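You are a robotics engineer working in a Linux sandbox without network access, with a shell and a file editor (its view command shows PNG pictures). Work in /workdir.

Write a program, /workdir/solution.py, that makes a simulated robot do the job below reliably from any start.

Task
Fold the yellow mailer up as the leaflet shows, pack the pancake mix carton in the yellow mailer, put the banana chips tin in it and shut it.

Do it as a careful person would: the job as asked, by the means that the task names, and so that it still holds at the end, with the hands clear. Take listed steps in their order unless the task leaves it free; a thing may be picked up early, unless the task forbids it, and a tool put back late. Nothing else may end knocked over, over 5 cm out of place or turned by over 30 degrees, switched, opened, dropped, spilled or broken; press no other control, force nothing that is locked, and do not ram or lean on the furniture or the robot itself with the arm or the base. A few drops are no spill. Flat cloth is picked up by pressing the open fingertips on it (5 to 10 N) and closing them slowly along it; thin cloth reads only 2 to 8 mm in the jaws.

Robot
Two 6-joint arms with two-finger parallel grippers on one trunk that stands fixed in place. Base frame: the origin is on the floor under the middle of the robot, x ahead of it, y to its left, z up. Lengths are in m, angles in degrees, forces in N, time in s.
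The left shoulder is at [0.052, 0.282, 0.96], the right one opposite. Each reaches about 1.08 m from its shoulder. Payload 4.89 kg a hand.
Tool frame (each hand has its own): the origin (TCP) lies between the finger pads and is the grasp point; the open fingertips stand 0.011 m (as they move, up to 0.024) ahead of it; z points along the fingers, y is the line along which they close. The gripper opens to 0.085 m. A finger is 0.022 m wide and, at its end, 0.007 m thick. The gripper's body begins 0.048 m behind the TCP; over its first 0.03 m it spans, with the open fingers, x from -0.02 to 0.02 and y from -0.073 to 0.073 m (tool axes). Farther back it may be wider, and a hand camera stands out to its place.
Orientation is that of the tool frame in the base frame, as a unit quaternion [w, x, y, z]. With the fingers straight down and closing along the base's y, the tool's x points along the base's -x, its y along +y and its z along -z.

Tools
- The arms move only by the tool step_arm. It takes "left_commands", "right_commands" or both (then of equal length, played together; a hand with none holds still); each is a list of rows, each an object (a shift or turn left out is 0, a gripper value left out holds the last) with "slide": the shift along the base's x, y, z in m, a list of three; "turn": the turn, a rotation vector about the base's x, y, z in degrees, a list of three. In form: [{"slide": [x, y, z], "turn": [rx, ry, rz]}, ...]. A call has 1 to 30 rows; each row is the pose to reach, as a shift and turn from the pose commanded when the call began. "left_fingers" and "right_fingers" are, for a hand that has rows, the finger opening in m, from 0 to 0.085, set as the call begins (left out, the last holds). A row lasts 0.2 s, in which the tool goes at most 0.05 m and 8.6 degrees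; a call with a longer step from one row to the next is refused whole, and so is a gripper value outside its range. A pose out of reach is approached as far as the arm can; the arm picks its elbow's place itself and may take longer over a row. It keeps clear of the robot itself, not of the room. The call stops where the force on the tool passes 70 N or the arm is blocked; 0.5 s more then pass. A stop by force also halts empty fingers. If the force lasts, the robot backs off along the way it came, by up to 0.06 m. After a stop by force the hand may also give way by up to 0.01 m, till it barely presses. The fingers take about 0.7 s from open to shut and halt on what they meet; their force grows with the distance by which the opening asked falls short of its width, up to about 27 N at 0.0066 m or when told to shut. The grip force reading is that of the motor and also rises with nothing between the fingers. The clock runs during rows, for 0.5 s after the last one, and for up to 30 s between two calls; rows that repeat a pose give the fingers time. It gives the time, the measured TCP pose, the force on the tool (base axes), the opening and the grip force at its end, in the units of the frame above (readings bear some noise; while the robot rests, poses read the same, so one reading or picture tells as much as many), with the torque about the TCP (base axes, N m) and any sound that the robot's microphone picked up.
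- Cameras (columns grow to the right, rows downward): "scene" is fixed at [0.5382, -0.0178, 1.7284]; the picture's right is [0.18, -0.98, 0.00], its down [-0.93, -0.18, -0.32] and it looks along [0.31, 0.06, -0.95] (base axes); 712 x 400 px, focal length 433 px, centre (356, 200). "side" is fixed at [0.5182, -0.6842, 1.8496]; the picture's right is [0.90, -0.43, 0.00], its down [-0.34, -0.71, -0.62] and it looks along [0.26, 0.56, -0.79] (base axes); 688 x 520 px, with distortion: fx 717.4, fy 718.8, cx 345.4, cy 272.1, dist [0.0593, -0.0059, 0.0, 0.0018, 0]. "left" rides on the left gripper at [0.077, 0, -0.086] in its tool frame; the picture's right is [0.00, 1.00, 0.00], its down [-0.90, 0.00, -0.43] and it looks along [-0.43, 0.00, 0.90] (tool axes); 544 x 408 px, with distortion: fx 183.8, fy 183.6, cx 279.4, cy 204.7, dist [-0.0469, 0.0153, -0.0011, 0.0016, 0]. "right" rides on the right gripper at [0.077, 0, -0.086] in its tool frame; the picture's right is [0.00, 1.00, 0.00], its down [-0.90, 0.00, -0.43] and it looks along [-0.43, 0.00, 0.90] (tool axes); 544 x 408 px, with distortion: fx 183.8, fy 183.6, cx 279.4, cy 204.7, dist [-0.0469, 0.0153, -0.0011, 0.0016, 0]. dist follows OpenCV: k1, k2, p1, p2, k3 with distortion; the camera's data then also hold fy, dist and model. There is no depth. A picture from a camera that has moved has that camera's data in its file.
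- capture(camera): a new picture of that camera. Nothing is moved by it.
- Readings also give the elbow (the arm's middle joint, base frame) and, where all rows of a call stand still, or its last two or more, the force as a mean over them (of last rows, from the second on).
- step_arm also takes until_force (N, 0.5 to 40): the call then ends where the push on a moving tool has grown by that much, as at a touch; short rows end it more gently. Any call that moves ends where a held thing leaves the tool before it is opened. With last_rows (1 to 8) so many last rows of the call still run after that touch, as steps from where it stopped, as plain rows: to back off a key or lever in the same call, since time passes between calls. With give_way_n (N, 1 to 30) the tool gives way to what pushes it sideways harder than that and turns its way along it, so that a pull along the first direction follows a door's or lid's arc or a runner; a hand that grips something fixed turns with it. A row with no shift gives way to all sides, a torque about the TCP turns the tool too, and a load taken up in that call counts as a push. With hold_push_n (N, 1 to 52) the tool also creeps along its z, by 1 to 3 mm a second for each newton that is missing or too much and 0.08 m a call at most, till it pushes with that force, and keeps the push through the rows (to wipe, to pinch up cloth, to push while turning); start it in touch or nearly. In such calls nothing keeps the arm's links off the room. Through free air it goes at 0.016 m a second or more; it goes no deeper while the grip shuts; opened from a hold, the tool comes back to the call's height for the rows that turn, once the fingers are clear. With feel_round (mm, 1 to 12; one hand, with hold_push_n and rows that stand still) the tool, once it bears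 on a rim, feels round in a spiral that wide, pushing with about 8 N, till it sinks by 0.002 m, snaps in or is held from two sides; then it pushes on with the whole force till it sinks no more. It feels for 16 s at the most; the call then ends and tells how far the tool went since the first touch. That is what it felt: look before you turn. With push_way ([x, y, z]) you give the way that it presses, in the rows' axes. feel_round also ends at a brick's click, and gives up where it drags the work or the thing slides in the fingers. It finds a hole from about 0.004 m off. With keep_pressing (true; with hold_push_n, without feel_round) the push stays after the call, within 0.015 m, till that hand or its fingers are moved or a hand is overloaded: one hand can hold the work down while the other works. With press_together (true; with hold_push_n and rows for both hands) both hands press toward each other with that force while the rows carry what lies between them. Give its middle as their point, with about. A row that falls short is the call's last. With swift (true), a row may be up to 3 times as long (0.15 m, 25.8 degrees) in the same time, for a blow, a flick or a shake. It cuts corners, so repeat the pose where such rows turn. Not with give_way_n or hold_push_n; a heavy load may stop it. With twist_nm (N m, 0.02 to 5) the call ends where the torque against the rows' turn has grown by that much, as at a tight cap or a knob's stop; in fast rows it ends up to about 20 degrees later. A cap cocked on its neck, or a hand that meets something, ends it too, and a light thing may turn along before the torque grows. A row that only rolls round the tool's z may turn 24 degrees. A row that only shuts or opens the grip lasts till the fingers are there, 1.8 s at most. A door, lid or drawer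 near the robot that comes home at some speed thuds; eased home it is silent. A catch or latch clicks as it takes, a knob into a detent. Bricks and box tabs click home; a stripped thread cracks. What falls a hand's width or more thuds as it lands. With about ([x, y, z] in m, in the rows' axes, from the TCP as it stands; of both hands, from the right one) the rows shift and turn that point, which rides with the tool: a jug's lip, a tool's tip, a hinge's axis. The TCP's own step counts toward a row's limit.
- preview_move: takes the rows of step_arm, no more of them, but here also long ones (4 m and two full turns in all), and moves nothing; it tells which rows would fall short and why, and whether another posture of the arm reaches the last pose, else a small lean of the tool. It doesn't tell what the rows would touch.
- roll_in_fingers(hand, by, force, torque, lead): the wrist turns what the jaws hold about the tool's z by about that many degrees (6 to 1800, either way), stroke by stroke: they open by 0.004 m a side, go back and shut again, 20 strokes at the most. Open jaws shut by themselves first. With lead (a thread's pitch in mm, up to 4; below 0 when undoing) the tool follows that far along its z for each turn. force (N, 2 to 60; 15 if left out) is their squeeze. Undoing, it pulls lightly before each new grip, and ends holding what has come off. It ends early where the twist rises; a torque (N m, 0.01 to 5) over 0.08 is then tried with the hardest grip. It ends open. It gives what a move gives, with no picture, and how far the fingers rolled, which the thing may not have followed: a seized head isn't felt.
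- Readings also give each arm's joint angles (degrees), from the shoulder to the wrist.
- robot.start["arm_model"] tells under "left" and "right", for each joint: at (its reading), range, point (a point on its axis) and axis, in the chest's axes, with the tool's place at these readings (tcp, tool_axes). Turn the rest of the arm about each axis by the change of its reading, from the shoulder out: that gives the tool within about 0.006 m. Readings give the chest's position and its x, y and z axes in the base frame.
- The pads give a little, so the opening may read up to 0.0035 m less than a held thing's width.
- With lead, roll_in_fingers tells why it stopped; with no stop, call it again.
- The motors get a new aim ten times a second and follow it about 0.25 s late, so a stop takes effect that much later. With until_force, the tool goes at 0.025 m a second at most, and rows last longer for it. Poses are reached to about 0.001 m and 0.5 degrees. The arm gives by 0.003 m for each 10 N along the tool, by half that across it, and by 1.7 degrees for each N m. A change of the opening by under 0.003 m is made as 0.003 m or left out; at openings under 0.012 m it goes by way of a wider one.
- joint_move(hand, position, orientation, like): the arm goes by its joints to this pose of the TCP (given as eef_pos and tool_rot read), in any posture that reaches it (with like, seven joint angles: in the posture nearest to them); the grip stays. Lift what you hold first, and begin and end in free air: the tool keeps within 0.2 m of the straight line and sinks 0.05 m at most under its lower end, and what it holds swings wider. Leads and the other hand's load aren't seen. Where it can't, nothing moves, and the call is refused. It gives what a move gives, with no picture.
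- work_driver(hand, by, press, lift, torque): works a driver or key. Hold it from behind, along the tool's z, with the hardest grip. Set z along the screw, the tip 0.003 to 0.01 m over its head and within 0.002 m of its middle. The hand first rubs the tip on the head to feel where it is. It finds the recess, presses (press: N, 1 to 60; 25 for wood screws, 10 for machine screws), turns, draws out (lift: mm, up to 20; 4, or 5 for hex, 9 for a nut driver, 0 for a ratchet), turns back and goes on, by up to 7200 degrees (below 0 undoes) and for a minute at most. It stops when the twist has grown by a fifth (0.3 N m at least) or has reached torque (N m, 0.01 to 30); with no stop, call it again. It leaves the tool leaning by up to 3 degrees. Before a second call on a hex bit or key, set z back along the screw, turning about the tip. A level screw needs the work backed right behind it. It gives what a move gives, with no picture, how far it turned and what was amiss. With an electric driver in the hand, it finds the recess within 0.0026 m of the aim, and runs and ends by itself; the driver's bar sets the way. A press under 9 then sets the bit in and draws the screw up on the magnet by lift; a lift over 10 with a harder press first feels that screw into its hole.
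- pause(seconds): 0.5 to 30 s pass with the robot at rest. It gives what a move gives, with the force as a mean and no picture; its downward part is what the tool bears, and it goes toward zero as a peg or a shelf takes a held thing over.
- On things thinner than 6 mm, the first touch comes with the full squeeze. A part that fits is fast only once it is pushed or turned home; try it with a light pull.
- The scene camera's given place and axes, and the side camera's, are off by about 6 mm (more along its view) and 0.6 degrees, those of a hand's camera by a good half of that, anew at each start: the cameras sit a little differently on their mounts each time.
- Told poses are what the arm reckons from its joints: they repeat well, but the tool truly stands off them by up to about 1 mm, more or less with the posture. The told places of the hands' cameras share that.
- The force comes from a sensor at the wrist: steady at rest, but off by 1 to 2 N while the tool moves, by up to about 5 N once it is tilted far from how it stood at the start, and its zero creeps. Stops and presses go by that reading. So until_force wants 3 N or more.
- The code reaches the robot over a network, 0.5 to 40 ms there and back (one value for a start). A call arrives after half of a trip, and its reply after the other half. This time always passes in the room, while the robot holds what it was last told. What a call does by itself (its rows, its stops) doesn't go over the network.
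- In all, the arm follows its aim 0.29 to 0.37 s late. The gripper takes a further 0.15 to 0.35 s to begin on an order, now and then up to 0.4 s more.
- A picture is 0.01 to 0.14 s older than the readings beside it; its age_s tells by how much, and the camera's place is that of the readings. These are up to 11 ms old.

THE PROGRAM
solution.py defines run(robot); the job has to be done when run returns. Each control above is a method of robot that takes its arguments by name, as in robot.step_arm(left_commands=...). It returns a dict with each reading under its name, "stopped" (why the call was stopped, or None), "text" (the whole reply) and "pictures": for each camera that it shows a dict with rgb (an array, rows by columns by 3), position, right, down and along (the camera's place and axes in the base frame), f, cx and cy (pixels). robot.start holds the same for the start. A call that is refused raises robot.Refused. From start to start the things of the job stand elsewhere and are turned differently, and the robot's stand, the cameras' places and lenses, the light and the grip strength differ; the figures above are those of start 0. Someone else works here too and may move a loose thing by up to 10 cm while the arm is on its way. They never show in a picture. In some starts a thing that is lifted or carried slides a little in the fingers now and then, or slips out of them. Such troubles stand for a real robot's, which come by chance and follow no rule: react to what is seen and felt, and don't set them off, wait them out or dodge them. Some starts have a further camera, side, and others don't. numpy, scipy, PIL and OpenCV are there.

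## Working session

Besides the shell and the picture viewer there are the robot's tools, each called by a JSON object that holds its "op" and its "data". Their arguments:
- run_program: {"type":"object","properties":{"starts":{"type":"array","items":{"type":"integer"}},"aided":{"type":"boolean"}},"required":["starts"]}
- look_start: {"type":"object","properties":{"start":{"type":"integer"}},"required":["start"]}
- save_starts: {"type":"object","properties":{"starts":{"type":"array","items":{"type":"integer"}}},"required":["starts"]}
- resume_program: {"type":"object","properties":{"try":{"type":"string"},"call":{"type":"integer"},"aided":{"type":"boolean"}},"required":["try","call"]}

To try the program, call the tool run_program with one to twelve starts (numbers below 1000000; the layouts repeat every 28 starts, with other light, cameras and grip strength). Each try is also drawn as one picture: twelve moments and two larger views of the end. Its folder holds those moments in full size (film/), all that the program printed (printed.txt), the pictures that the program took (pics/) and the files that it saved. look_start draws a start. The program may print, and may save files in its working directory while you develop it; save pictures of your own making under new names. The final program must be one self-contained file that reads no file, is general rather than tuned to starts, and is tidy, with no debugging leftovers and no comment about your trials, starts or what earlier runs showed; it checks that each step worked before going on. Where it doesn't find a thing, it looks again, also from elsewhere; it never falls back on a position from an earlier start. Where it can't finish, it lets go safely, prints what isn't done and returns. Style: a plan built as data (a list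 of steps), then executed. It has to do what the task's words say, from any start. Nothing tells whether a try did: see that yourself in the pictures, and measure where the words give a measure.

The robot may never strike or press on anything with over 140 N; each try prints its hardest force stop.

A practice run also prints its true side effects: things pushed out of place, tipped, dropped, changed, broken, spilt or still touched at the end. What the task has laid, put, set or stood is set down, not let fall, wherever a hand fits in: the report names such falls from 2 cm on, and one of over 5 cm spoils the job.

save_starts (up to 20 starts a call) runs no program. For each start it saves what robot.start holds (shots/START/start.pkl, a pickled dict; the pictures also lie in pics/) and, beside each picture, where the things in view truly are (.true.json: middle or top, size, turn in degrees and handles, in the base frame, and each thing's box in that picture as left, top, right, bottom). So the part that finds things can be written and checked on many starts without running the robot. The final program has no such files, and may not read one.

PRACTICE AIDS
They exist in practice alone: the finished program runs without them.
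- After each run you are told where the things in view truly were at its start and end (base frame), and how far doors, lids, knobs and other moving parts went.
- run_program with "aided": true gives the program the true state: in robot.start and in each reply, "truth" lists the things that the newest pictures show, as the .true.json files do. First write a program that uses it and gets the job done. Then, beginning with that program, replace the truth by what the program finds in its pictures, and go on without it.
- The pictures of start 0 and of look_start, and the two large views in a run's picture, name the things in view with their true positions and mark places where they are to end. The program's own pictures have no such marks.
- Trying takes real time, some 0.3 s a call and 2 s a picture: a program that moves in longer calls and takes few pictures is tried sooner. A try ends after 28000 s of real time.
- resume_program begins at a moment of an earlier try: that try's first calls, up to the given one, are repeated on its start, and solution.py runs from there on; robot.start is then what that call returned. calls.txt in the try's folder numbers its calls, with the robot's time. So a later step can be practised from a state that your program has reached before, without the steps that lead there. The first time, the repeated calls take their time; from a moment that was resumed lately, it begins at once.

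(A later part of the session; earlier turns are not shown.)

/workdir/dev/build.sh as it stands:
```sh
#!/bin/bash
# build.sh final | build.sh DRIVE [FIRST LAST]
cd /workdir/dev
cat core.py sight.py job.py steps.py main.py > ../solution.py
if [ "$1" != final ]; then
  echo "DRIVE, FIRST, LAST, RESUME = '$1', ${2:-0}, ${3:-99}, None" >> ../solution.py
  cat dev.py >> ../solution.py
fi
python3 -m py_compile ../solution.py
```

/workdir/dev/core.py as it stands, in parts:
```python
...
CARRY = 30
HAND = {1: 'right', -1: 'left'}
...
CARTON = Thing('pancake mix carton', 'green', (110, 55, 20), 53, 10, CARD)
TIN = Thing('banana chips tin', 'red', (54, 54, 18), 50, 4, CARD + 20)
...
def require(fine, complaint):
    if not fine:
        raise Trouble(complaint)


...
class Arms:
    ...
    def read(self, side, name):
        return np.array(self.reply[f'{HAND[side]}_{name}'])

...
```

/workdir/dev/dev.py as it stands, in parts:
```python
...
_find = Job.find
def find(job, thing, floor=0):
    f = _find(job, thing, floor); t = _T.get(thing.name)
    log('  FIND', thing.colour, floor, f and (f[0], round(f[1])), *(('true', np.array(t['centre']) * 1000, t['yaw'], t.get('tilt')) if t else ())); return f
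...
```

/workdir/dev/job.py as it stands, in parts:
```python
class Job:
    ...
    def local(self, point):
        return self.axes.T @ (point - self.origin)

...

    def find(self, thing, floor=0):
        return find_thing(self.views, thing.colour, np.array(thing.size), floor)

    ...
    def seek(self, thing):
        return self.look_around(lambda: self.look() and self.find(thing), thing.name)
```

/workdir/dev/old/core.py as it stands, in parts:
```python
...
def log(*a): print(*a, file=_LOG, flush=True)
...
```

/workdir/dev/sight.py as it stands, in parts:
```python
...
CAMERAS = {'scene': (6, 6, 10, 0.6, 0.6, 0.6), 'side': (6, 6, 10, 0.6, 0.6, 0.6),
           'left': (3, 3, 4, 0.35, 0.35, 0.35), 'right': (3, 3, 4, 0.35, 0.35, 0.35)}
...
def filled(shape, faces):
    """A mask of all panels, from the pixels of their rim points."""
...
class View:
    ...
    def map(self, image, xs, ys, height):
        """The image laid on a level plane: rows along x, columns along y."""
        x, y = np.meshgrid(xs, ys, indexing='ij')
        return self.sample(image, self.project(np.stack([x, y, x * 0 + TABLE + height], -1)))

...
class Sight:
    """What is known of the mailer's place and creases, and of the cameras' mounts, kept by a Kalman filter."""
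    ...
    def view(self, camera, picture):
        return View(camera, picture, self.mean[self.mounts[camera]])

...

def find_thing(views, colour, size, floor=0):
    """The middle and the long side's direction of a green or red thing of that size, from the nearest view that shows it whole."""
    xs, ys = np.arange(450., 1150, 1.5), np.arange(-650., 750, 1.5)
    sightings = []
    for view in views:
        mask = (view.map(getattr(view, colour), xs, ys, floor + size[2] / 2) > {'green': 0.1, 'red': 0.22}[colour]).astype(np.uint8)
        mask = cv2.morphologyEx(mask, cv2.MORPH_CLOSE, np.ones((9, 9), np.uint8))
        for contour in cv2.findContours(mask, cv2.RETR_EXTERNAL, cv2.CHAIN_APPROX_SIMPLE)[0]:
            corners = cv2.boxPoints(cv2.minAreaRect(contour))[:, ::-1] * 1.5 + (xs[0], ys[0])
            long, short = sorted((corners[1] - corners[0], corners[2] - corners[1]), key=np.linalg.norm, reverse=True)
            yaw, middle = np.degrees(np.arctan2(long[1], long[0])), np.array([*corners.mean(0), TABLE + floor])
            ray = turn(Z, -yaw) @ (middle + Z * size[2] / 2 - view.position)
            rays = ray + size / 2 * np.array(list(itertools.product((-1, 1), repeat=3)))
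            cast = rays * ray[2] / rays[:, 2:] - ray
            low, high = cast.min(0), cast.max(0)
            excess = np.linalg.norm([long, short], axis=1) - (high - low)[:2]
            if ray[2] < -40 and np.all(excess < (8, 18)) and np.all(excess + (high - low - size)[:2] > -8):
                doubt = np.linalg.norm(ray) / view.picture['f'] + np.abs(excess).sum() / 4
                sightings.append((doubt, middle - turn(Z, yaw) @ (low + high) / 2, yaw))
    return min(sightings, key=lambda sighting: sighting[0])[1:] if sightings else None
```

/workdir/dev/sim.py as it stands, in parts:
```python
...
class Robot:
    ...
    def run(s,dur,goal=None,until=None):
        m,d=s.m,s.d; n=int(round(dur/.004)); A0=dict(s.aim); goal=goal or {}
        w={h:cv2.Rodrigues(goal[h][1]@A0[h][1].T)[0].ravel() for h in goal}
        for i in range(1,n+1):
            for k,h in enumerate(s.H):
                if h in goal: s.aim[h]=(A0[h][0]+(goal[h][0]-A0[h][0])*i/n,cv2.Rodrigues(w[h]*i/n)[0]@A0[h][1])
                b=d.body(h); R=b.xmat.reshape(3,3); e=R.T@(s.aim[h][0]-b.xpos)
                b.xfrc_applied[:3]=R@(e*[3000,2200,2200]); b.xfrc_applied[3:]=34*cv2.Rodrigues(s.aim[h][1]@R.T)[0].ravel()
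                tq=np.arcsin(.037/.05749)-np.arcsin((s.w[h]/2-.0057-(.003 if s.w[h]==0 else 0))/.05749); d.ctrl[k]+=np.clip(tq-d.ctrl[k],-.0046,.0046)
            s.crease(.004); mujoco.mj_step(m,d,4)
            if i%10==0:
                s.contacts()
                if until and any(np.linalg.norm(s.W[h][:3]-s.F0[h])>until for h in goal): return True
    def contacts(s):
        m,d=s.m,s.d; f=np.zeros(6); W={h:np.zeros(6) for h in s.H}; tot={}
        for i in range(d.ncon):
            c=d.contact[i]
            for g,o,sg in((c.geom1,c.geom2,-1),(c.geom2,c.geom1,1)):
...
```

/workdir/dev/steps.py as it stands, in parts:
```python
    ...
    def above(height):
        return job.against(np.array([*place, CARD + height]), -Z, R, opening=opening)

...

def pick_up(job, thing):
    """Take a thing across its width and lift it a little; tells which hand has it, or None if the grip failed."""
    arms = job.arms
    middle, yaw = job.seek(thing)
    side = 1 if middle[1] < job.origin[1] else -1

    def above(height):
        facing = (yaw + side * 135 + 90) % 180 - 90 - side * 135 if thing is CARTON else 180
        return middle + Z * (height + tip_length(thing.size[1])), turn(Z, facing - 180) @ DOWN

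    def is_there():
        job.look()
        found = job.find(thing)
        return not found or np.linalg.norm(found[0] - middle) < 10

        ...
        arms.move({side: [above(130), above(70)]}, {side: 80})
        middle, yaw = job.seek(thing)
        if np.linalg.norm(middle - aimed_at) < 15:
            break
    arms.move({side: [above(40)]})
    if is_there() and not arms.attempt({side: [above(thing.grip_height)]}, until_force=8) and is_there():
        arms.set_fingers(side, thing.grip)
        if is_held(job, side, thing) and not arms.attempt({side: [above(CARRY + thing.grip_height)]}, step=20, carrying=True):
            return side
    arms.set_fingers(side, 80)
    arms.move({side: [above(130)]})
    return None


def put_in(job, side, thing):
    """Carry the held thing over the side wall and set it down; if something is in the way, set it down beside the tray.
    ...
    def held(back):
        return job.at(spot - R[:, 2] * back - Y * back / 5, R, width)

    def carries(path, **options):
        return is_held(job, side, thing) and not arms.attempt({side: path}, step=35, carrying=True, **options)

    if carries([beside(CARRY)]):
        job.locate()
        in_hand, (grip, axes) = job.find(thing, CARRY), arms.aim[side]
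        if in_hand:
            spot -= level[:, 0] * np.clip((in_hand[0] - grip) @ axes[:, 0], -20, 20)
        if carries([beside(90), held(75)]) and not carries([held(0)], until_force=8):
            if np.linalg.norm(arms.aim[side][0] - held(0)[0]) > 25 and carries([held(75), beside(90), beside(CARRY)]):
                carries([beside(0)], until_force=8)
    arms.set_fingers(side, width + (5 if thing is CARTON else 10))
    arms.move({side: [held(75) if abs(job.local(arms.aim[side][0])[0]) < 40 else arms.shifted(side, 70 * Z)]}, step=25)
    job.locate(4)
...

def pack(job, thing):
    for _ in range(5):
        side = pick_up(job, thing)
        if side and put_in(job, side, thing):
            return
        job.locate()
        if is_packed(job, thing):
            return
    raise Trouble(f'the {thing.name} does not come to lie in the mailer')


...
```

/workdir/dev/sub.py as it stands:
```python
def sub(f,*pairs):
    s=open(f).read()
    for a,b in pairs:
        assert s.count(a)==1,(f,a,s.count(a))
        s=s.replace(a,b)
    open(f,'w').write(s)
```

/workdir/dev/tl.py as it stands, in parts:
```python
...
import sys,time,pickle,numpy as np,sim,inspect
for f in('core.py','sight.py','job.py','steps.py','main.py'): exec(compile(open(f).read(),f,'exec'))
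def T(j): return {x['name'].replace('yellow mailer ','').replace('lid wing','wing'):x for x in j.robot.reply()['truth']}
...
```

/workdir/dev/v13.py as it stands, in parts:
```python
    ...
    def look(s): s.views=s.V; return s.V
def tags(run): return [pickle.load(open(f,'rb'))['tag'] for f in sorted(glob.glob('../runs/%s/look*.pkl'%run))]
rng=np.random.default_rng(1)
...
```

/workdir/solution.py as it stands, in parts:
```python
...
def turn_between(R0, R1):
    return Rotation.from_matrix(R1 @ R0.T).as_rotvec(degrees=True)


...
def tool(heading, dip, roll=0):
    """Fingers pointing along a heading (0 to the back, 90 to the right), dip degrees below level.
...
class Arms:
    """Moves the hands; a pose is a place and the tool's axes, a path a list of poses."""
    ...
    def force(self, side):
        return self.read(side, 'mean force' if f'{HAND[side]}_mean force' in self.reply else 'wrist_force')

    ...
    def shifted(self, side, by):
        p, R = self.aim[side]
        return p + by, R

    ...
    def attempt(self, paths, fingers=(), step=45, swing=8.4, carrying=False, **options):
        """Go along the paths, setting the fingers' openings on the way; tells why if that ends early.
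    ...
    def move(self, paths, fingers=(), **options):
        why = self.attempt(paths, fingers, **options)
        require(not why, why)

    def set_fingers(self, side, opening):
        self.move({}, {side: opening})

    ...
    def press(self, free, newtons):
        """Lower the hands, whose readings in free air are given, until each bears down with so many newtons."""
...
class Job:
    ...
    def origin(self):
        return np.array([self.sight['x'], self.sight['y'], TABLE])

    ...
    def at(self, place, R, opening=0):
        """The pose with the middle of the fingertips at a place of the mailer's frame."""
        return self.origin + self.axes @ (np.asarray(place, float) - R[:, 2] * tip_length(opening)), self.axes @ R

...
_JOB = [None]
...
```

```bash
cd /workdir; for d in runs/02[0156]_start*; do echo "$(basename $d) $(grep -h 'FIND green 30' $d/log.txt | tail -1 | sed 's/.*FIND green 30//; s/array//' | tr -s ' ') => $(grep -h 'FIND green 2.9' $d/log.txt | tail -1| sed 's/.*FIND green 2.9//; s/array//'| tr -s ' ')"; done
```

```text
020_start0  =>  (([722.5, 37.7, 742.9]), 89) true [721. 42. 753.] 89.0 0
020_start15  =>  (([721. , 38. , 742.9]), 91) true [720. 43. 753.] 91.0 0
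020_start2  =>  (([669.8, 39.2, 742.9]), 90) true [668. 45. 753.] 89.0 0
020_start26  =>  (([675.5, 40.6, 742.9]), 88) true [673. 45. 753.] 88.0 0
020_start3  =>  (([723.9, 39.6, 742.9]), 88) true [722. 44. 753.] 89.0 0
020_start5  =>  (([668.8, 136.9, 742.9]), 88) true [668. 139. 753.] -91.0 0
021_start10  (([717.8, 248.5, 770. ]), 90) true [719. 248. 779.] 90.0 0 =>  (([716.8, 37.9, 742.9]), 88) true [719. 39. 753.] 89.0 0
021_start11  (([715.5, 250.7, 770. ]), 90) true [717. 249. 780.] -90.0 0 =>  (([718.5, 39.3, 742.9]), 90) true [720. 39. 753.] -90.0 0
021_start13  (([667.3, 250.7, 770. ]), 90) true [666. 250. 780.] 90.0 0 =>  (([670.3, 39.3, 742.9]), 92) true [670. 40. 753.] 92.0 0
021_start14  => 
021_start4  (([670.7, 249.9, 770. ]), 90) true [666. 252. 780.] -90.0 0 =>  (([669.7, 38.6, 742.9]), 90) true [670. 41. 753.] -90.0 0
021_start6  (([664.9, 255.3, 770. ]), 90) true [665. 247. 780.] 90.0 0 =>  (([669.1, 31.8, 742.9]), 89) true [669. 31. 753.] 89.0 0
021_start7  (([659.8, 266.5, 770. ]), 90) true [660. 266. 780.] -89.0 0 =>  (([664.5, 55.9, 742.9]), 90) true [667. 57. 753.] -90.0 0
021_start9  (([669.8, 250. , 770. ]), 90) true [669. 251. 780.] -90.0 0 =>  (([673.5, 40.1, 742.9]), 90) true [673. 41. 753.] -91.0 0
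025_start44  (([719.4, 333.2, 770. ]), 90) true [714. 331. 780.] 90.0 0 =>  (([718.8, 119.5, 742.9]), 89) true [718. 119. 753.] 89.0 0
025_start45  None true [717. 248. 780.] -90.0 0 =>  (([722.7, 39.1, 742.9]), 88) true [722. 39. 753.] -92.0 0
025_start46  (([665.8, 272.5, 770. ]), 90) true [665. 271. 781.] 90.0 0 =>  (([667.5, 60.4, 742.9]), 90) true [668. 60. 753.] 90.0 0
025_start47  None true [666. 248. 780.] -90.0 0 =>  (([666.7, 37.9, 742.9]), 90) true [668. 38. 753.] -90.0 0
025_start48  (([717.5, 250.4, 770. ]), 90) true [717. 249. 779.] 90.0 0 =>  (([717. , 37.1, 742.9]), 90) true [719. 37. 753.] 90.0 0
025_start49  (([667.9, 250. , 770. ]), 90) true [666. 248. 779.] -90.0 0 =>  (([669. , 40.1, 742.9]), 90) true [669. 39. 753.] -90.0 0
025_start50  (([715.2, 250.7, 770. ]), 90) true [716. 250. 780.] 91.0 0 =>  (([718.5, 38.6, 742.9]), 90) true [719. 39. 753.] 89.0 0
025_start51  (([668.8, 267.9, 770. ]), 90) true [667. 268. 780.] -90.0 0 =>  (([672. , 58.1, 742.9]), 90) true [671. 59. 753.] -90.0 0
026_start52  (([722.6, 248.5, 770. ]), 90) =>  (([719.2, 39.3, 742.9]), 90)
026_start55  (([662.7, 259.9, 770. ]), 90) =>  (([663.7, 28.1, 742.9]), 90)
026_start57  (([670.7, 259.4, 770. ]), 90) =>  (([669.7, 26.6, 742.9]), 90)
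026_start64  (([722.2, 294.9, 770. ]), 90) =>  (([721.5, 80.6, 742.9]), 90)
026_start68  (([668.5, 250. , 770. ]), 90) =>  (([666. , 40.1, 742.9]), 90)
026_start70  (([670.7, 247. , 770. ]), 90) =>  (([667.4, 38. , 742.9]), 89)
```

```bash
cd /workdir/dev; cat > v14.py <<'P'
import sys,glob,pickle,re,numpy as np,cv2
exec(open('core.py').read()); exec(open('sight.py').read())
def load(d,n):
    k=pickle.load(open('%s/look%03d.pkl'%(d,n),'rb')); s=Sight(); s.mean,s.spread=k['mean'],k['spread']
    pics={c:{**p,'rgb':cv2.imdecode(p['rgb'],-1)} for c,p in k['pics'].items()}
    return k,s,[s.view(c,p) for c,p in pics.items()]
def held_looks(col):
    for d in sorted(glob.glob('../runs/02[1-9]_start*')):
        L=open(d+'/log.txt').read().split('\n')
        for i,l in enumerate(L):
            if l.startswith('  FIND %s 30'%col): yield d,int(L[i-1].split()[1])
if __name__=='__main__':
    tiles=[]
    for thing,side in((CARTON,-1),(TIN,1)):
      for d,n in held_looks(thing.colour):
        k,s,views=load(d,n); grip=k['aim'][side][0]; out=[]
        t=k['truth'].get(thing.name); ref=np.array(t['centre'])*1000 if t else grip
        for v in views:
            f=find_thing([v],thing.colour,np.array(thing.size),30)
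            out.append('%s:%s'%(v.camera[:2],f and ('%d,%d'%tuple((f[0]-ref)[:2].round()))))
        print(d[8:],thing.colour,'true-grip',(ref-grip)[:2].round(),*out)
        if thing is CARTON and d[8:] in('021_start6','026_start55','026_start57','025_start45'):
            xs,ys=np.arange(-70,70,.7)+grip[0],np.arange(-100,100,.7)+grip[1]; row=[]
            for c in CAMERAS:
                v=[v for v in views if v.camera==c]
                if v:
                    im=np.nan_to_num(v[0].map(v[0].colour,xs,ys,40)).astype(np.uint8).copy(); m=(v[0].map(v[0].green,xs,ys,40)>0.1).astype(np.uint8)
                    cv2.drawContours(im,cv2.findContours(m,cv2.RETR_EXTERNAL,1)[0],-1,(255,0,255),1)
                else: im=np.zeros((len(xs),len(ys),3),np.uint8)
                row.append(im[:200,:285])
            tiles.append(np.hstack(row))
    cv2.imwrite('../m.png',np.vstack(tiles)[...,::-1])
P
python3 v14.py
```

```text
021_start10 green true-grip [ 1. -2.] sc:None si:None le:-2,0 ri:None
021_start11 green true-grip [-0. -0.] sc:None si:-2,5 le:-1,2 ri:None
021_start13 green true-grip [0. 0.] sc:None si:3,-4 le:1,1 ri:None
021_start4 green true-grip [1. 2.] sc:None si:None le:5,-2 ri:None
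021_start6 green true-grip [ 0. -2.] sc:None si:1,8 le:None ri:None
021_start7 green true-grip [-0. -1.] sc:None si:None le:0,0 ri:None
021_start9 green true-grip [-1.  1.] sc:None si:1,9 le:1,-1 ri:None
025_start44 green true-grip [-0. -1.] sc:None si:None le:5,1 ri:None
025_start45 green true-grip [-1. -0.] sc:None si:None le:None ri:None
025_start46 green true-grip [-0. -1.] sc:None si:None le:0,0 ri:None
025_start47 green true-grip [ 0. -1.] sc:None si:None le:None ri:None
025_start48 green true-grip [ 1. -0.] sc:None si:0,2 le:3,1 ri:None
025_start49 green true-grip [ 0. -2.] sc:None si:-2,3 le:1,2 ri:None
025_start50 green true-grip [0. 0.] sc:None si:None le:-2,0 ri:None
025_start51 green true-grip [1. 1.] sc:None si:None le:2,-1 ri:None
026_start52 green true-grip [0. 0.] sc:None si:None le:5,-1 ri:None
026_start55 green true-grip [0. 0.] sc:None si:-1,11 le:0,4 ri:None
026_start57 green true-grip [0. 0.] sc:None si:3,11 le:None ri:None
026_start64 green true-grip [0. 0.] sc:None si:None le:7,1 ri:None
026_start68 green true-grip [0. 0.] sc:None si:None le:3,1 ri:None
026_start70 green true-grip [0. 0.] sc:None si:None le:4,-2 ri:None
021_start10 red true-grip [1. 0.] sc:None si:None le:None ri:0,-1
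021_start11 red true-grip [-0. -0.] sc:None si:None le:None ri:1,0
021_start13 red true-grip [-1.  0.] sc:None si:None le:None ri:0,-1
021_start4 red true-grip [-1. -0.] sc:None si:-4,-6 le:None ri:0,-1
021_start6 red true-grip [-1.  0.] sc:None si:None le:None ri:0,0
021_start7 red true-grip [ 1. -0.] sc:None si:None le:None ri:-2,-1
021_start9 red true-grip [-0.  0.] sc:None si:None le:None ri:1,-1
025_start44 red true-grip [-1. -0.] sc:None si:None le:None ri:0,0
025_start45 red true-grip [-1. -1.] sc:None si:None le:None ri:1,1
025_start45 red true-grip [-1. -1.] sc:None si:None le:None ri:0,1
025_start46 red true-grip [ 0. -0.] sc:None si:None le:None ri:0,-1
025_start47 red true-grip [ 0. -1.] sc:None si:None le:None ri:0,0
025_start48 red true-grip [-0. -1.] sc:None si:None le:None ri:-1,1
025_start49 red true-grip [-0.  1.] sc:None si:None le:None ri:0,0
025_start50 red true-grip [-0.  0.] sc:None si:None le:None ri:0,0
025_start51 red true-grip [-1. -1.] sc:None si:None le:None ri:0,-1
026_start52 red true-grip [0. 0.] sc:None si:None le:None ri:-2,-1
026_start55 red true-grip [0. 0.] sc:None si:None le:None ri:0,-2
026_start57 red true-grip [0. 0.] sc:None si:None le:None ri:-1,-1
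026_start64 red true-grip [0. 0.] sc:None si:None le:None ri:-1,0
026_start68 red true-grip [0. 0.] sc:None si:None le:None ri:-3,0
026_start70 red true-grip [0. 0.] sc:None si:None le:None ri:-1,-1
```

View /workdir/m.png

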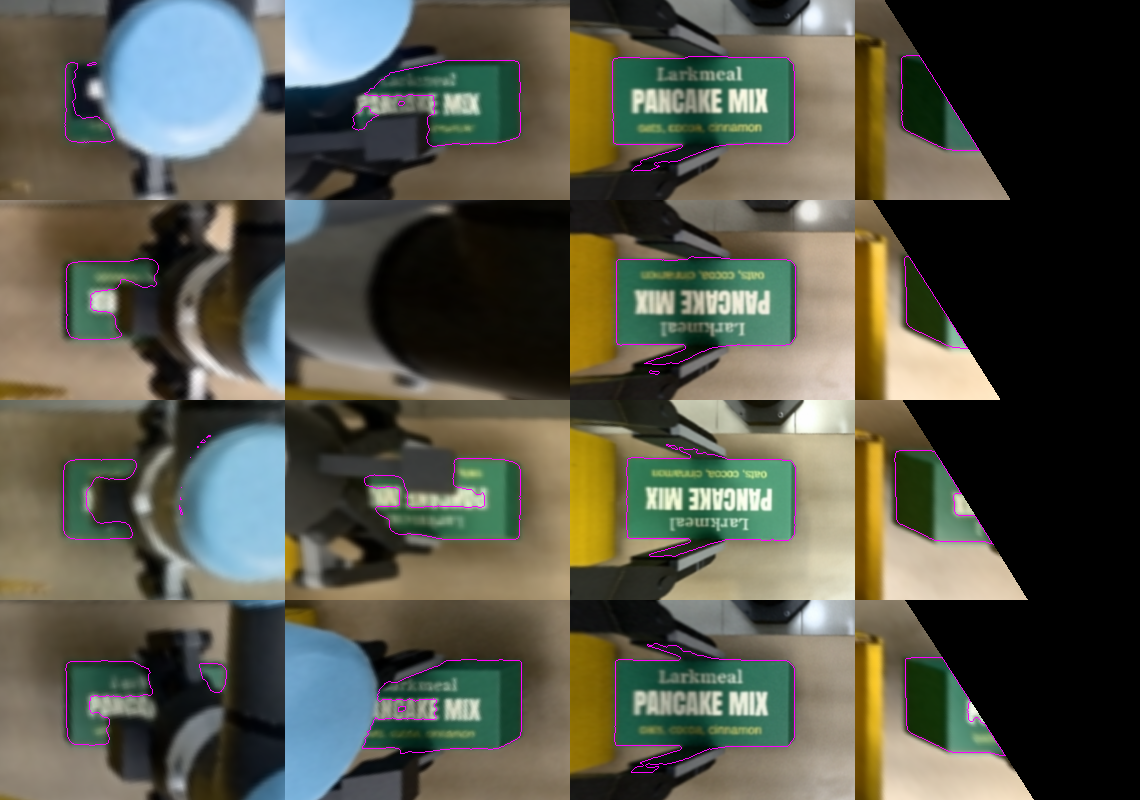

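```bash
cd /workdir/dev; cat > v15.py <<'P'
import sys,multiprocessing as mp
from v14 import *
import v14
src=open('sight.py').read(); src=src[src.index('def find_thing'):]
old="mask = cv2.morphologyEx(mask, cv2.MORPH_CLOSE, np.ones((9, 9), np.uint8))"
def mk(ops):
    ns=dict(v14.__dict__); exec(src.replace(old,"for op, n in %r: mask = cv2.morphologyEx(mask, op, np.ones((n, n), np.uint8))"%(ops,)),ns); return ns['find_thing']
O,C=cv2.MORPH_OPEN,cv2.MORPH_CLOSE
V={'now':[(C,9)],'o3c9':[(O,3),(C,9)],'o5c9':[(O,5),(C,9)],'c9o11':[(C,9),(O,11)],'o3c9o11':[(O,3),(C,9),(O,11)],'c5o9':[(C,5),(O,9)]}
F={k:mk(v) for k,v in V.items()}
def one(a):
    d,n=a; k,s,views=load(d,n); out=[]
    if not k['tag'].startswith(('pack','survey')): return out
    for thing in (CARTON,TIN):
        t=k['truth'].get(thing.name)
        if not t or thing.name not in k['fresh']: continue
        ref=np.array(t['centre'])*1000; floor=ref[2]-740-thing.size[2]/2
        kind='table' if floor<1.5 else 'tray' if abs(floor-thing.floor)<2 else 'held'
        if kind=='tray' and k['tag'].startswith('pack:2'): continue
        for name,f in F.items():
            vs=views if kind!='held' else [v for v in views if v.camera==('left' if thing is CARTON else 'right')]
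            r=f(vs,thing.colour,np.array(thing.size),floor)
            out.append((thing.colour,kind,name,np.nan if r is None else np.linalg.norm((r[0]-ref)[:2])))
    return out
if __name__=='__main__':
    jobs=[(d,int(f[-7:-4])) for d in sorted(glob.glob('../runs/02[015]_start*')) for f in sorted(glob.glob(d+'/look*.pkl'))]
    R=sum(mp.Pool(8).map(one,jobs),[])
    for key in sorted({r[:2] for r in R}):
        for name in V:
            e=np.array([r[3] for r in R if r[:3]==(*key,name)]); print(*key,name.ljust(8),len(e),'none',np.isnan(e).sum(),'med %.1f p90 %.1f max %.1f'%(np.nanmedian(e),np.nanpercentile(e,90),np.nanmax(e)))
P
time OMP_NUM_THREADS=1 python3 v15.py
```

```text
green held now      21 none 3 med 2.3 p90 5.4 max 6.5
green held o3c9     21 none 2 med 2.2 p90 5.7 max 7.6
green held o5c9     21 none 0 med 2.2 p90 4.9 max 7.9
green held c9o11    21 none 1 med 2.4 p90 5.8 max 7.6
green held o3c9o11  21 none 1 med 2.2 p90 5.9 max 6.9
green held c5o9     21 none 0 med 2.2 p90 5.2 max 6.2
green table now      211 none 1 med 2.6 p90 9.6 max 22.5
green table o3c9     211 none 1 med 2.6 p90 9.8 max 22.5
green table o5c9     211 none 2 med 2.6 p90 8.8 max 22.5
green table c9o11    211 none 7 med 2.6 p90 8.4 max 19.3
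green table o3c9o11  211 none 11 med 2.6 p90 8.5 max 19.3
green table c5o9     211 none 8 med 2.5 p90 9.6 max 22.7
green tray now      69 none 21 med 1.4 p90 2.3 max 3.3
green tray o3c9     69 none 21 med 1.4 p90 2.3 max 3.3
green tray o5c9     69 none 22 med 1.5 p90 2.2 max 3.3
green tray c9o11    69 none 38 med 1.9 p90 2.5 max 6.7
green tray o3c9o11  69 none 42 med 1.9 p90 3.2 max 151.7
green tray c5o9     69 none 28 med 1.6 p90 2.4 max 15.3
red held now      22 none 0 med 1.0 p90 1.6 max 2.2
red held o3c9     22 none 0 med 1.0 p90 1.6 max 2.2
red held o5c9     22 none 0 med 1.1 p90 1.9 max 3.0
red held c9o11    22 none 0 med 1.2 p90 1.7 max 2.6
red held o3c9o11  22 none 2 med 1.6 p90 3.8 max 6.3
red held c5o9     22 none 22 med nan p90 nan max nan
red table now      340 none 2 med 1.4 p90 5.1 max 25.4
red table o3c9     340 none 2 med 1.5 p90 5.2 max 18.4
red table o5c9     340 none 2 med 1.5 p90 5.7 max 18.4
red table c9o11    340 none 72 med 1.9 p90 9.9 max 19.2
red table o3c9o11  340 none 105 med 2.5 p90 10.5 max 18.7
red table c5o9     340 none 205 med 4.5 p90 13.4 max 15.6
red tray now      21 none 0 med 1.9 p90 2.6 max 3.2
red tray o3c9     21 none 0 med 2.0 p90 2.8 max 3.8
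red tray o5c9     21 none 0 med 2.1 p90 3.5 max 4.4
red tray c9o11    21 none 5 med 2.1 p90 2.8 max 3.0
red tray o3c9o11  21 none 17 med 3.8 p90 6.3 max 7.4
red tray c5o9     21 none 20 med 5.8 p90 5.8 max 5.8/workdir/dev/v15.py:30: RuntimeWarning: All-NaN slice encountered
  e=np.array([r[3] for r in R if r[:3]==(*key,name)]); print(*key,name.ljust(8),len(e),'none',np.isnan(e).sum(),'med %.1f p90 %.1f max %.1f'%(np.nanmedian(e),np.nanpercentile(e,90),np.nanmax(e)))
numpy/lib/_nanfunctions_impl.py:1406: RuntimeWarning: All-NaN slice encountered
  return _nanquantile_unchecked(

real	6m7.785s
user	9m1.443s
sys	3m1.002s
```

```bash
cd /workdir/dev; python3 - <<'P'
from sub import sub
sub('sight.py',
("""        mask = cv2.morphologyEx(mask, cv2.MORPH_CLOSE, np.ones((9, 9), np.uint8))
        for contour in cv2.findContours(mask, cv2.RETR_EXTERNAL, cv2.CHAIN_APPROX_SIMPLE)[0]:
""","""        without_reflections = cv2.morphologyEx(mask, cv2.MORPH_OPEN, np.ones((5, 5), np.uint8))
        for contour in patches(mask) + patches(without_reflections):
"""),
('''def find_thing(views''','''def patches(mask):
    """The outlines of a mask's patches, with the gaps that print leaves in them filled."""
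    closed = cv2.morphologyEx(mask, cv2.MORPH_CLOSE, np.ones((9, 9), np.uint8))
    return list(cv2.findContours(closed, cv2.RETR_EXTERNAL, cv2.CHAIN_APPROX_SIMPLE)[0])


def find_thing(views'''))
sub('job.py',
("""    def find(self, thing, floor=0):
        return find_thing(self.views, thing.colour""","""    def find(self, thing, floor=0, cameras=CAMERAS):
        return find_thing([view for view in self.views if view.camera in cameras], thing.colour"""))
sub('steps.py',
("job.find(thing, CARRY), arms.aim[side]","job.find(thing, CARRY, [HAND[side]]), arms.aim[side]"),
("- side * 135 if thing is CARTON else 180","- side * 135 if thing is CARTON else -side * 90"),
("""    middle, yaw = job.seek(thing)
    side = 1 if""","""    middle, yaw = job.seek(thing)
    require(np.any(np.abs(job.local(middle)[:2]) > (100, 70)), f'the {thing.name} lies badly in the tray')
    side = 1 if"""))
sub('dev.py',("def find(job, thing, floor=0):\n    f = _find(job, thing, floor)","def find(job, thing, floor=0, *a):\n    f = _find(job, thing, floor, *a)"))
P
./build.sh sight; python3 v14.py | grep green | cut -c1-90 | awk '{print $1, $(NF-1)}' | tr '\n' ' '; cat exp.sh; sed -n 1,60p tl.py
```

```text
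021_start10 le:-2,0 021_start11 le:-1,2 021_start13 le:1,1 021_start4 le:1,-2 021_start6 le:8,1 021_start7 le:-1,0 021_start9 le:1,-1 025_start44 le:2,1 025_start45 le:5,1 025_start46 le:0,0 025_start47 le:3,1 025_start48 le:-1,1 025_start49 le:0,2 025_start50 le:-2,0 025_start51 le:2,-1 026_start52 le:3,-1 026_start55 le:0,4 026_start57 le:4,0 026_start64 le:4,1 026_start68 le:-1,0 026_start70 le:2,-2 #!/bin/bash
# exp.sh RUN STAGE LAST : build for resuming RUN at the beginning of STAGE; prints the call to resume at
cd /workdir/dev; ./build.sh sight $2 $3
sed -i "s|^\(DRIVE, FIRST, LAST, RESUME = .*\), None|\1, ('/workdir/runs/$1/stage$(printf %02d $2).pkl',)|" ../solution.py
t=$(grep "^===== $2 " ../runs/$1/log.txt | sed 's/.* time \([0-9.]*\) .*/\1/'); echo time $t; grep -w "$t" ../runs/$1/calls.txt | cut -c1-80
"""Run the plan in the local stand-in, driven by its truth (no pictures)."""
import sys,time,pickle,numpy as np,sim,inspect
for f in('core.py','sight.py','job.py','steps.py','main.py'): exec(compile(open(f).read(),f,'exec'))
def T(j): return {x['name'].replace('yellow mailer ','').replace('lid wing','wing'):x for x in j.robot.reply()['truth']}
def locate(j,*a,**k):
    t=T(j); m=t['yellow mailer']; j.sight.mean[:len(STATE)]=[m['centre'][0]*1000,m['centre'][1]*1000,m['yaw'],*[t[n]['now'] for n in CREASES]]; return 1
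def find(j,thing,floor=0):
    t=T(j)[thing.name]; return np.array([t['centre'][0]*1000,t['centre'][1]*1000,TABLE+floor]),t['yaw']
Job.sees_mailer,Job.look,Job.find=locate,lambda j:[1],find
_sa=sim.Robot.step_arm
def sa(s,**k):
    o=_sa(s,**k); c=s.arm['left'].caps(); s.ymax=max([getattr(s,'ymax',(0,))]+[(round((p[1]+q[2])*1000),round(p[0]*1000),round((p[2]-q[2])*1000)) for q in c for p in q[:2] if p[2]-q[2]<.95]); return o
sim.Robot.step_arm=sa
def go(edge,lane,first=1,last=99,**kw):
    r=sim.Robot(edge=edge/1000,box=(edge/1000+.11,lane/1000+.03,-110),carton=(.85,lane/1000+.33,113),tin=(.87,lane/1000-.33),**kw); j=Job(r); j.edge,j.lane=edge,lane; j.locate()
    for w,f,*a in PLAN[first:last]:
        r.ymax=(0,)
        try: f(j,*a)
        except Trouble as e: print('TROUBLE',e)
        rep=r.report(); print(w[:28],'t%d'%r.d.time,' '.join('%s=%d'%(''.join(x[0] for x in n.split()),v) for n,v in r.angles().items() if abs(v-OLD.get(n,0))>3),rep[rep.index('|'):],r.ymax); OLD.update(r.angles())
OLD={}
if __name__=='__main__': go(*map(int,sys.argv[1:]))
```

```bash
cd /workdir/dev; cat > drop.py <<'P'
_attempt = Arms.attempt
def _drop(arms, paths, fingers=(), **k):
    job = _JOB[0]
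    if k.get('carrying') and DROPS and len(list(paths.values())[0]) == 2 and 'until_force' not in k:
        (side, path), = paths.items(); col, x = DROPS[0]
        if (col == 'green') == (side < 0):
            DROPS.pop(0); t = (210 - x) / 210; (p, R), (q, Q) = path
            _attempt(arms, {side: [path[0], (p + (q - p) * t, cv2.Rodrigues(np.radians(turn_between(R, Q)) * t)[0] @ R)]}, **k)
            _attempt(arms, {}, {side: 66}); _attempt(arms, {}, {side: 50}); log('DROPPED', col, x); return 'the held thing left the tool'
    return _attempt(arms, paths, fingers, **k)
Arms.attempt = _drop
P
./exp.sh 025_start48 16 18; echo "DROPS=[('green',150),('red',125)]" >> ../solution.py; cat drop.py >> ../solution.py
```

```text
time 294.6
239 294.6 s step_arm
```

{"op": "resume_program", "data": {"try": "025_start48", "call": 239, "aided": true}}

```text
start 48: the program ran to its end; ended at 390 s after 129 calls; force stops 1, the hardest at 78 N; side effects: kit tin was dropped, not set down; banana chips tin was let fall 9 cm into its place; picture: runs/027_start48/film.png
truly, at the start (base frame, m): yellow mailer middle [0.753, -0.071, 0.741], turned -88.0 degrees; pancake mix carton middle [0.81, 0.355, 0.75], turned 113.0 degrees; yellow mailer inside top [0.757, -0.071, 0.743], turned -88.0 degrees; banana chips tin middle [0.873, -0.283, 0.749], turned -109.0 degrees; yellow mailer left inner wall middle [0.747, 0.118, 0.741], turned to 0.0 degrees (shut 90.0, open 0.0); yellow mailer left wall top middle [0.748, 0.084, 0.741], turned to 0.0 degrees (shut 90.0, open 0.0); yellow mailer left outer wall middle [0.749, 0.049, 0.741], turned to -0.0 degrees (shut 90.0, open 0.0); yellow mailer left front ear middle [0.666, 0.035, 0.741], turned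 to -0.0 degrees (shut 90.0, open 0.0); yellow mailer right inner wall middle [0.759, -0.26, 0.741], turned to 0.0 degrees (shut 90.0, open 0.0); yellow mailer right wall top middle [0.758, -0.226, 0.741], turned to 0.0 degrees (shut 90.0, open 0.0); yellow mailer right front ear middle [0.672, -0.182, 0.741], turned to -0.0 degrees (shut 90.0, open 0.0); yellow mailer right outer wall middle [0.757, -0.191, 0.741], turned to -0.0 degrees (shut 90.0, open 0.0); yellow mailer left back ear middle [0.834, 0.041, 0.741], turned to 0.0 degrees (shut 90.0, open 0.0); yellow mailer right back ear middle [0.841, -0.177, 0.741], turned to 0.0 degrees (shut 90.0, open 0.0); yellow mailer front wall middle [0.668, -0.074, 0.741], turned to -0.0 degrees (shut 90.0, open 0.0); yellow mailer left lid wing middle [0.919, 0.035, 0.741], turned to 0.0 degrees (shut 90.0, open 0.0)
truly, at the end (base frame, m): yellow mailer middle [0.719, 0.037, 0.741], turned -88.0 degrees; pancake mix carton middle [0.719, 0.037, 0.753], turned 91.0 degrees; yellow mailer inside top [0.723, 0.037, 0.743], turned -88.0 degrees; banana chips tin middle [0.709, -0.086, 0.749], turned 161.0 degrees; yellow mailer right lid wing middle [0.778, -0.061, 0.857], turned to -1.4 degrees (shut 90.0, open 0.0); yellow mailer right wall top middle [0.722, -0.049, 0.805], turned to 87.6 degrees (shut 90.0, open 0.0); yellow mailer tuck flap middle [0.775, 0.039, 0.937], turned to 0.6 degrees (shut 90.0, open 0.0); yellow mailer right outer wall middle [0.722, -0.052, 0.773], turned to 89.6 degrees (shut 90.0, open 0.0); yellow mailer right inner wall middle [0.722, -0.045, 0.774], turned to 91.8 degrees (shut 90.0, open 0.0); yellow mailer right front ear middle [0.692, -0.05, 0.772], turned to 89.5 degrees (shut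 90.0, open 0.0); yellow mailer lid middle [0.774, 0.039, 0.857], turned to -1.4 degrees (shut 90.0, open 0.0); yellow mailer right back ear middle [0.752, -0.047, 0.772], turned to 89.5 degrees (shut 90.0, open 0.0); yellow mailer front wall middle [0.665, 0.034, 0.773], turned to 89.5 degrees (shut 90.0, open 0.0); yellow mailer back wall middle [0.773, 0.039, 0.773], turned to 90.2 degrees (shut 90.0, open 0.0); yellow mailer left lid wing middle [0.77, 0.139, 0.857], turned to 0.0 degrees (shut 90.0, open 0.0); yellow mailer left wall top middle [0.716, 0.122, 0.805], turned to 89.4 degrees (shut 90.0, open 0.0)
truly, parts that move: yellow mailer left inner wall turns from 90 (shut) to 0 (open) degrees: 0 at the start, 0 to 103.1 on the way, 89.9 at the end; yellow mailer left wall top turns from 90 (shut) to 0 (open) degrees: 0 at the start, 0 to 99.5 on the way, 89.4 at the end; yellow mailer left outer wall turns from 90 (shut) to 0 (open) degrees: -0 at the start, -0 to 90.4 on the way, 89.6 at the end; yellow mailer left front ear turns from 90 (shut) to 0 (open) degrees: -0 at the start, -69.4 to 150 on the way, 89.5 at the end; yellow mailer right inner wall turns from 90 (shut) to 0 (open) degrees: 0 at the start, 0 to 108 on the way, 91.8 at the end; yellow mailer right wall top turns from 90 (shut) to 0 (open) degrees: 0 at the start, -0.1 to 93.1 on the way, 87.6 at the end; yellow mailer right front ear turns from 90 (shut) to 0 (open) degrees: -0 at the start, -69.4 to 150.1 on the way, 89.5 at the end; yellow mailer right outer wall turns from 90 (shut) to 0 (open) degrees: -0 at the start, -0 to 90.4 on the way, 89.6 at the end
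Stopped, as stopped in row 1 (right hand): the force on the tool passed its limit at 78 N (the readings are from after the stop); the commanded pose is now the measured one. Not done: pack the banana chips tin.
```

```bash
cd /workdir; sed 's/the commanded pose.*//' runs/027_start48/log.txt | cut -c1-150 | grep -A22 DROPPED
```

```text
DROPPED green 150
  pack:3 |  | 0,2 0 L-1,0,0 R0,0,0 w60.5,30.5 
  pack:3 |  | 0,2 0 L0,0,-1 R-1,0,0 w60.5,30.5 
LOOK 6 pack:3 err [-0.1 -1.5 -0. ]  fit 0.67 1.2s
  FIND green 2.9 (array([707.7, 191.7, 742.9]), 88) true [710. 189. 750.] 88.0 0
  pack:3 |  | 0,2 0 L0,0,0 R0,-1,1 w60.5,30.5 
LOOK 7 pack:5 err [-0.2 -2.5  0.3]  fit 0.69 1.2s
  FIND green 2.9 (array([708.1, 191.8, 742.9]), 88) true [710. 189. 750.] 88.0 0
  FIND green 0 (array([708. , 189.8, 740. ]), 88) true [710. 189. 750.] 88.0 0
  pack:2 |  | 0,2 -0 L0,0,0 R0,-1,1 w80.5,30.5 
  FIND green 0 (array([708.4, 190.4, 740. ]), 88) true [710. 189. 750.] 88.0 0
  pack:2 |  | 0,2 -0 L0,1,0 R0,0,1 w80.5,30.5 
  FIND green 0 (array([708.2, 190.2, 740. ]), 88) true [710. 189. 750.] 88.0 0
  pack:2 |  | 0,2 -0 L0,0,0 R0,0,0 w80.5,30.5 
  FIND green 0 (array([708.8, 189.7, 740. ]), 88) true [710. 189. 750.] 88.0 0
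  pack:2 |  | 0,2 -0 L0,-1,0 R0,0,1 w54.8,30.5 
  pack:2 |  | 0,2 -0 L0,0,-1 R0,0,1 w54.8,30.5 
  pack:3 |  | 0,2 -0 L0,1,-1 R0,0,1 w54.8,30.5 
LOOK 12 pack:3 err [-0.3 -2.   0.1]  fit 0.72 0.5s
  FIND green 30 (array([713.5, 248.5, 770. ]), 91) true [714. 248. 780.] 91.0 0
  pack:3 |  | 0,2 -0 L-1,1,-1 R0,0,1 w54.8,30.5 
  pack:3 |  | 1,5 -0 L-1,0,0 R0,0,1 w54.8,30.5 
  pack:3 |  | 1,5 -0 L-1,0,0 R0,0,1 w60.5,30.5 
--
DROPPED red 125
  pack:3 |  | 1,2 -0 L0,0,-1 R0,0,0 w60.5,64.5 
  pack:3 |  | 1,2 -0 L1,0,-1 R-1,0,0 w60.5,64.5 
LOOK 19 pack:3 err [-1.2 -2.4 -0. ]  fit 0.76 0.6s
  FIND red 22.9 (array([701.3, -85.6, 762.9]), 27) true [709. -86. 749.] 161.0 0
  pack:3 |  | 1,2 0 L1,0,0 R0,0,1 w60.5,64.5 
LOOK 20 pack:5 err [-1.4 -2.3  0.2]  fit 0.77 0.5s
  FIND red 22.9 (array([696.2, -93.2, 762.9]), 0) true [709. -86. 749.] 161.0 0
  FIND red 0 (array([709.1, -83.4, 740. ]), 0) true [709. -86. 749.] 161.0 0
  pack:2 | rw=-2 lid=-3 | 1,2 -0 tilt1 L0,1,0 R6,2,36 w60.5,85.3 
  FIND red 0 (array([708.6, -84.5, 740. ]), 90) true [709. -86. 749.] 161.0 0
  pack:2 |  | 2,1 1 L-1,0,-1 R0,0,1 w60.5,85.3 STOPPED stopped in row 1 (right hand): the force on the tool passed its limit at 78 N (the readings are
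  ? |  | 2,1 1 tilt1 L-1,1,-1 R1,0,3 w60.5,85.3 
  ? | lid=-1 | 2,2 2 L0,1,-1 R-1,1,1 w60.5,85.3 
  ? |  | 2,2 2 L0,1,-1 R-1,1,1 w75.5,85.3 
  ? |  | 2,2 2 L-1,1,0 R0,1,0 w75.5,85.3 
```

View /workdir/runs/027_start48/film.png

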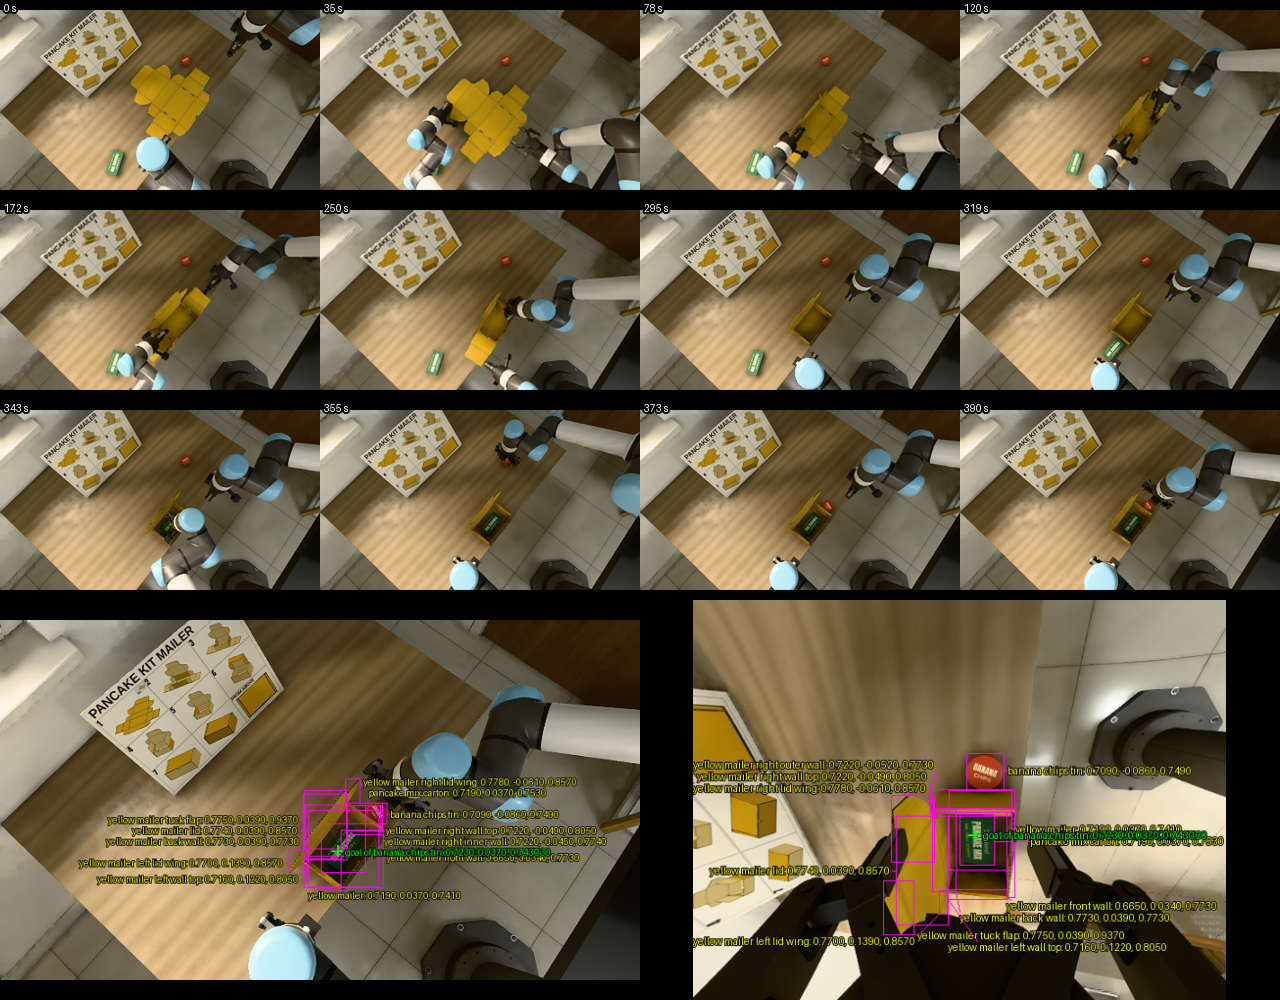

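```bash
cd /workdir/dev; python3 - <<'P'
from sub import sub
sub('steps.py',
('''def pick_up(job, thing):
    """Take a thing across its width and lift it a little; tells which hand has it, or None if the grip failed."""
    arms = job.arms
    middle, yaw = job.seek(thing)
    require(np.any(np.abs(job.local(middle)[:2]) > (100, 70)), f'the {thing.name} lies badly in the tray')
    side = 1 if middle[1] < job.origin[1] else -1
''','''def pick_up(job, side, thing, middle, yaw):
    """Take a thing across its width and lift it a little; tells whether the hand has it."""
    arms = job.arms
'''),
('''            return side
    arms.set_fingers(side, 80)
    arms.move({side: [above(130)]})
    return None
''','''            return True
    arms.set_fingers(side, 80)
    arms.move({side: [above(130)]})
    return False
'''),
('''def pack(job, thing):
    for _ in range(5):
        side = pick_up(job, thing)
        if side and put_in(job, side, thing):
            return
''','''def drag(job, side, start, goal, top):
    """Slide a thing from one place of the mailer's frame to another, with the fingertips on its top."""
    arms, R = job.arms, tool(0, 78)
    arms.move({side: [job.at((side * 220, -30, 130), R), job.at((*start, 100), R)]}, {side: 0})
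    free = arms.force(side)
    if arms.attempt({side: [job.at((*start, top - 6), R)]}, until_force=4):
        arms.press({side: free}, 4)
        arms.attempt({side: [job.at((*goal, top), R)]}, until_force=15)
    arms.move({side: [arms.shifted(side, 80 * Z), job.at((side * 220, -55, 150), tool(-side * 90, 90))]})


def pack(job, thing):
    """Put a thing in the tray. One that has slipped is dragged to the tray's middle or out from under the wing."""
    for _ in range(7):
        middle, yaw = job.seek(thing)
        x, y, _ = job.local(middle)
        side = 1 if x > 0 else -1
        if abs(x) < 88 and abs(y) < 54:
            x, y, _ = job.local((job.find(thing, thing.floor) or [middle])[0])
            drag(job, side, (x, y), (0, 3), thing.floor + thing.size[2])
        elif abs(x) < 155 and abs(y) < 54:
            drag(job, side, (x, y), (side * 210, y), thing.size[2])
        elif pick_up(job, side, thing, middle, yaw) and put_in(job, side, thing):
            return
'''))
P
./exp.sh 025_start48 16 18; echo "DROPS=[('green',38),('red',125)]" >> ../solution.py; cat drop.py >> ../solution.py
```

```text
time 294.6
239 294.6 s step_arm
```

{"op": "resume_program", "data": {"try": "025_start48", "call": 239, "aided": true}}

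```text
start 48: the program ran to its end; ended at 342 s after 63 calls; force stops 0; side effects: kit mix was dropped, not set down; pancake mix carton was let fall 5 cm into its place; picture: runs/028_start48/film.png
truly, at the start (base frame, m): yellow mailer middle [0.753, -0.071, 0.741], turned -88.0 degrees; pancake mix carton middle [0.81, 0.355, 0.75], turned 113.0 degrees; yellow mailer inside top [0.757, -0.071, 0.743], turned -88.0 degrees; banana chips tin middle [0.873, -0.283, 0.749], turned -109.0 degrees; yellow mailer left inner wall middle [0.747, 0.118, 0.741], turned to 0.0 degrees (shut 90.0, open 0.0); yellow mailer left wall top middle [0.748, 0.084, 0.741], turned to 0.0 degrees (shut 90.0, open 0.0); yellow mailer left outer wall middle [0.749, 0.049, 0.741], turned to -0.0 degrees (shut 90.0, open 0.0); yellow mailer left front ear middle [0.666, 0.035, 0.741], turned to -0.0 degrees (shut 90.0, open 0.0); yellow mailer right inner wall middle [0.759, -0.26, 0.741], turned to 0.0 degrees (shut 90.0, open 0.0); yellow mailer right wall top middle [0.758, -0.226, 0.741], turned to 0.0 degrees (shut 90.0, open 0.0); yellow mailer right front ear middle [0.672, -0.182, 0.741], turned to -0.0 degrees (shut 90.0, open 0.0); yellow mailer right outer wall middle [0.757, -0.191, 0.741], turned to -0.0 degrees (shut 90.0, open 0.0); yellow mailer left back ear middle [0.834, 0.041, 0.741], turned to 0.0 degrees (shut 90.0, open 0.0); yellow mailer right back ear middle [0.841, -0.177, 0.741], turned to 0.0 degrees (shut 90.0, open 0.0); yellow mailer front wall middle [0.668, -0.074, 0.741], turned to -0.0 degrees (shut 90.0, open 0.0); yellow mailer left lid wing middle [0.919, 0.035, 0.741], turned to 0.0 degrees (shut 90.0, open 0.0)
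truly, at the end (base frame, m): yellow mailer middle [0.716, 0.039, 0.741], turned -90.0 degrees; pancake mix carton middle [0.7, 0.069, 0.782], turned 89.0 degrees; yellow mailer inside top [0.72, 0.039, 0.743], turned -90.0 degrees; banana chips tin middle [0.873, -0.283, 0.749], turned -109.0 degrees; yellow mailer left lid wing middle [0.772, 0.139, 0.857], turned to 0.0 degrees (shut 90.0, open 0.0); yellow mailer right lid wing middle [0.771, -0.062, 0.857], turned to 0.0 degrees (shut 90.0, open 0.0); yellow mailer tuck flap middle [0.772, 0.038, 0.937], turned to 0.6 degrees (shut 90.0, open 0.0)
truly, parts that move: yellow mailer left inner wall turns from 90 (shut) to 0 (open) degrees: 0 at the start, 0 to 89.9 on the way, 89.9 at the end; yellow mailer left wall top turns from 90 (shut) to 0 (open) degrees: 0 at the start, 0 to 89.4 on the way, 89.4 at the end; yellow mailer left outer wall turns from 90 (shut) to 0 (open) degrees: -0 at the start, -0 to 89.6 on the way, 89.5 at the end; yellow mailer left front ear turns from 90 (shut) to 0 (open) degrees: -0 at the start, -0 to -0 on the way, -0 at the end; yellow mailer right inner wall turns from 90 (shut) to 0 (open) degrees: 0 at the start, 0 to 91.8 on the way, 91.8 at the end; yellow mailer right wall top turns from 90 (shut) to 0 (open) degrees: 0 at the start, 0 to 87.6 on the way, 87.6 at the end; yellow mailer right front ear turns from 90 (shut) to 0 (open) degrees: -0 at the start, -0 to 89.5 on the way, 89.5 at the end; yellow mailer right outer wall turns from 90 (shut) to 0 (open) degrees: -0 at the start, -0 to 89.6 on the way, 89.6 at the end
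Stopped, as the pancake mix carton is not to be found. Not done: pack the pancake mix carton; pack the banana chips tin.
```

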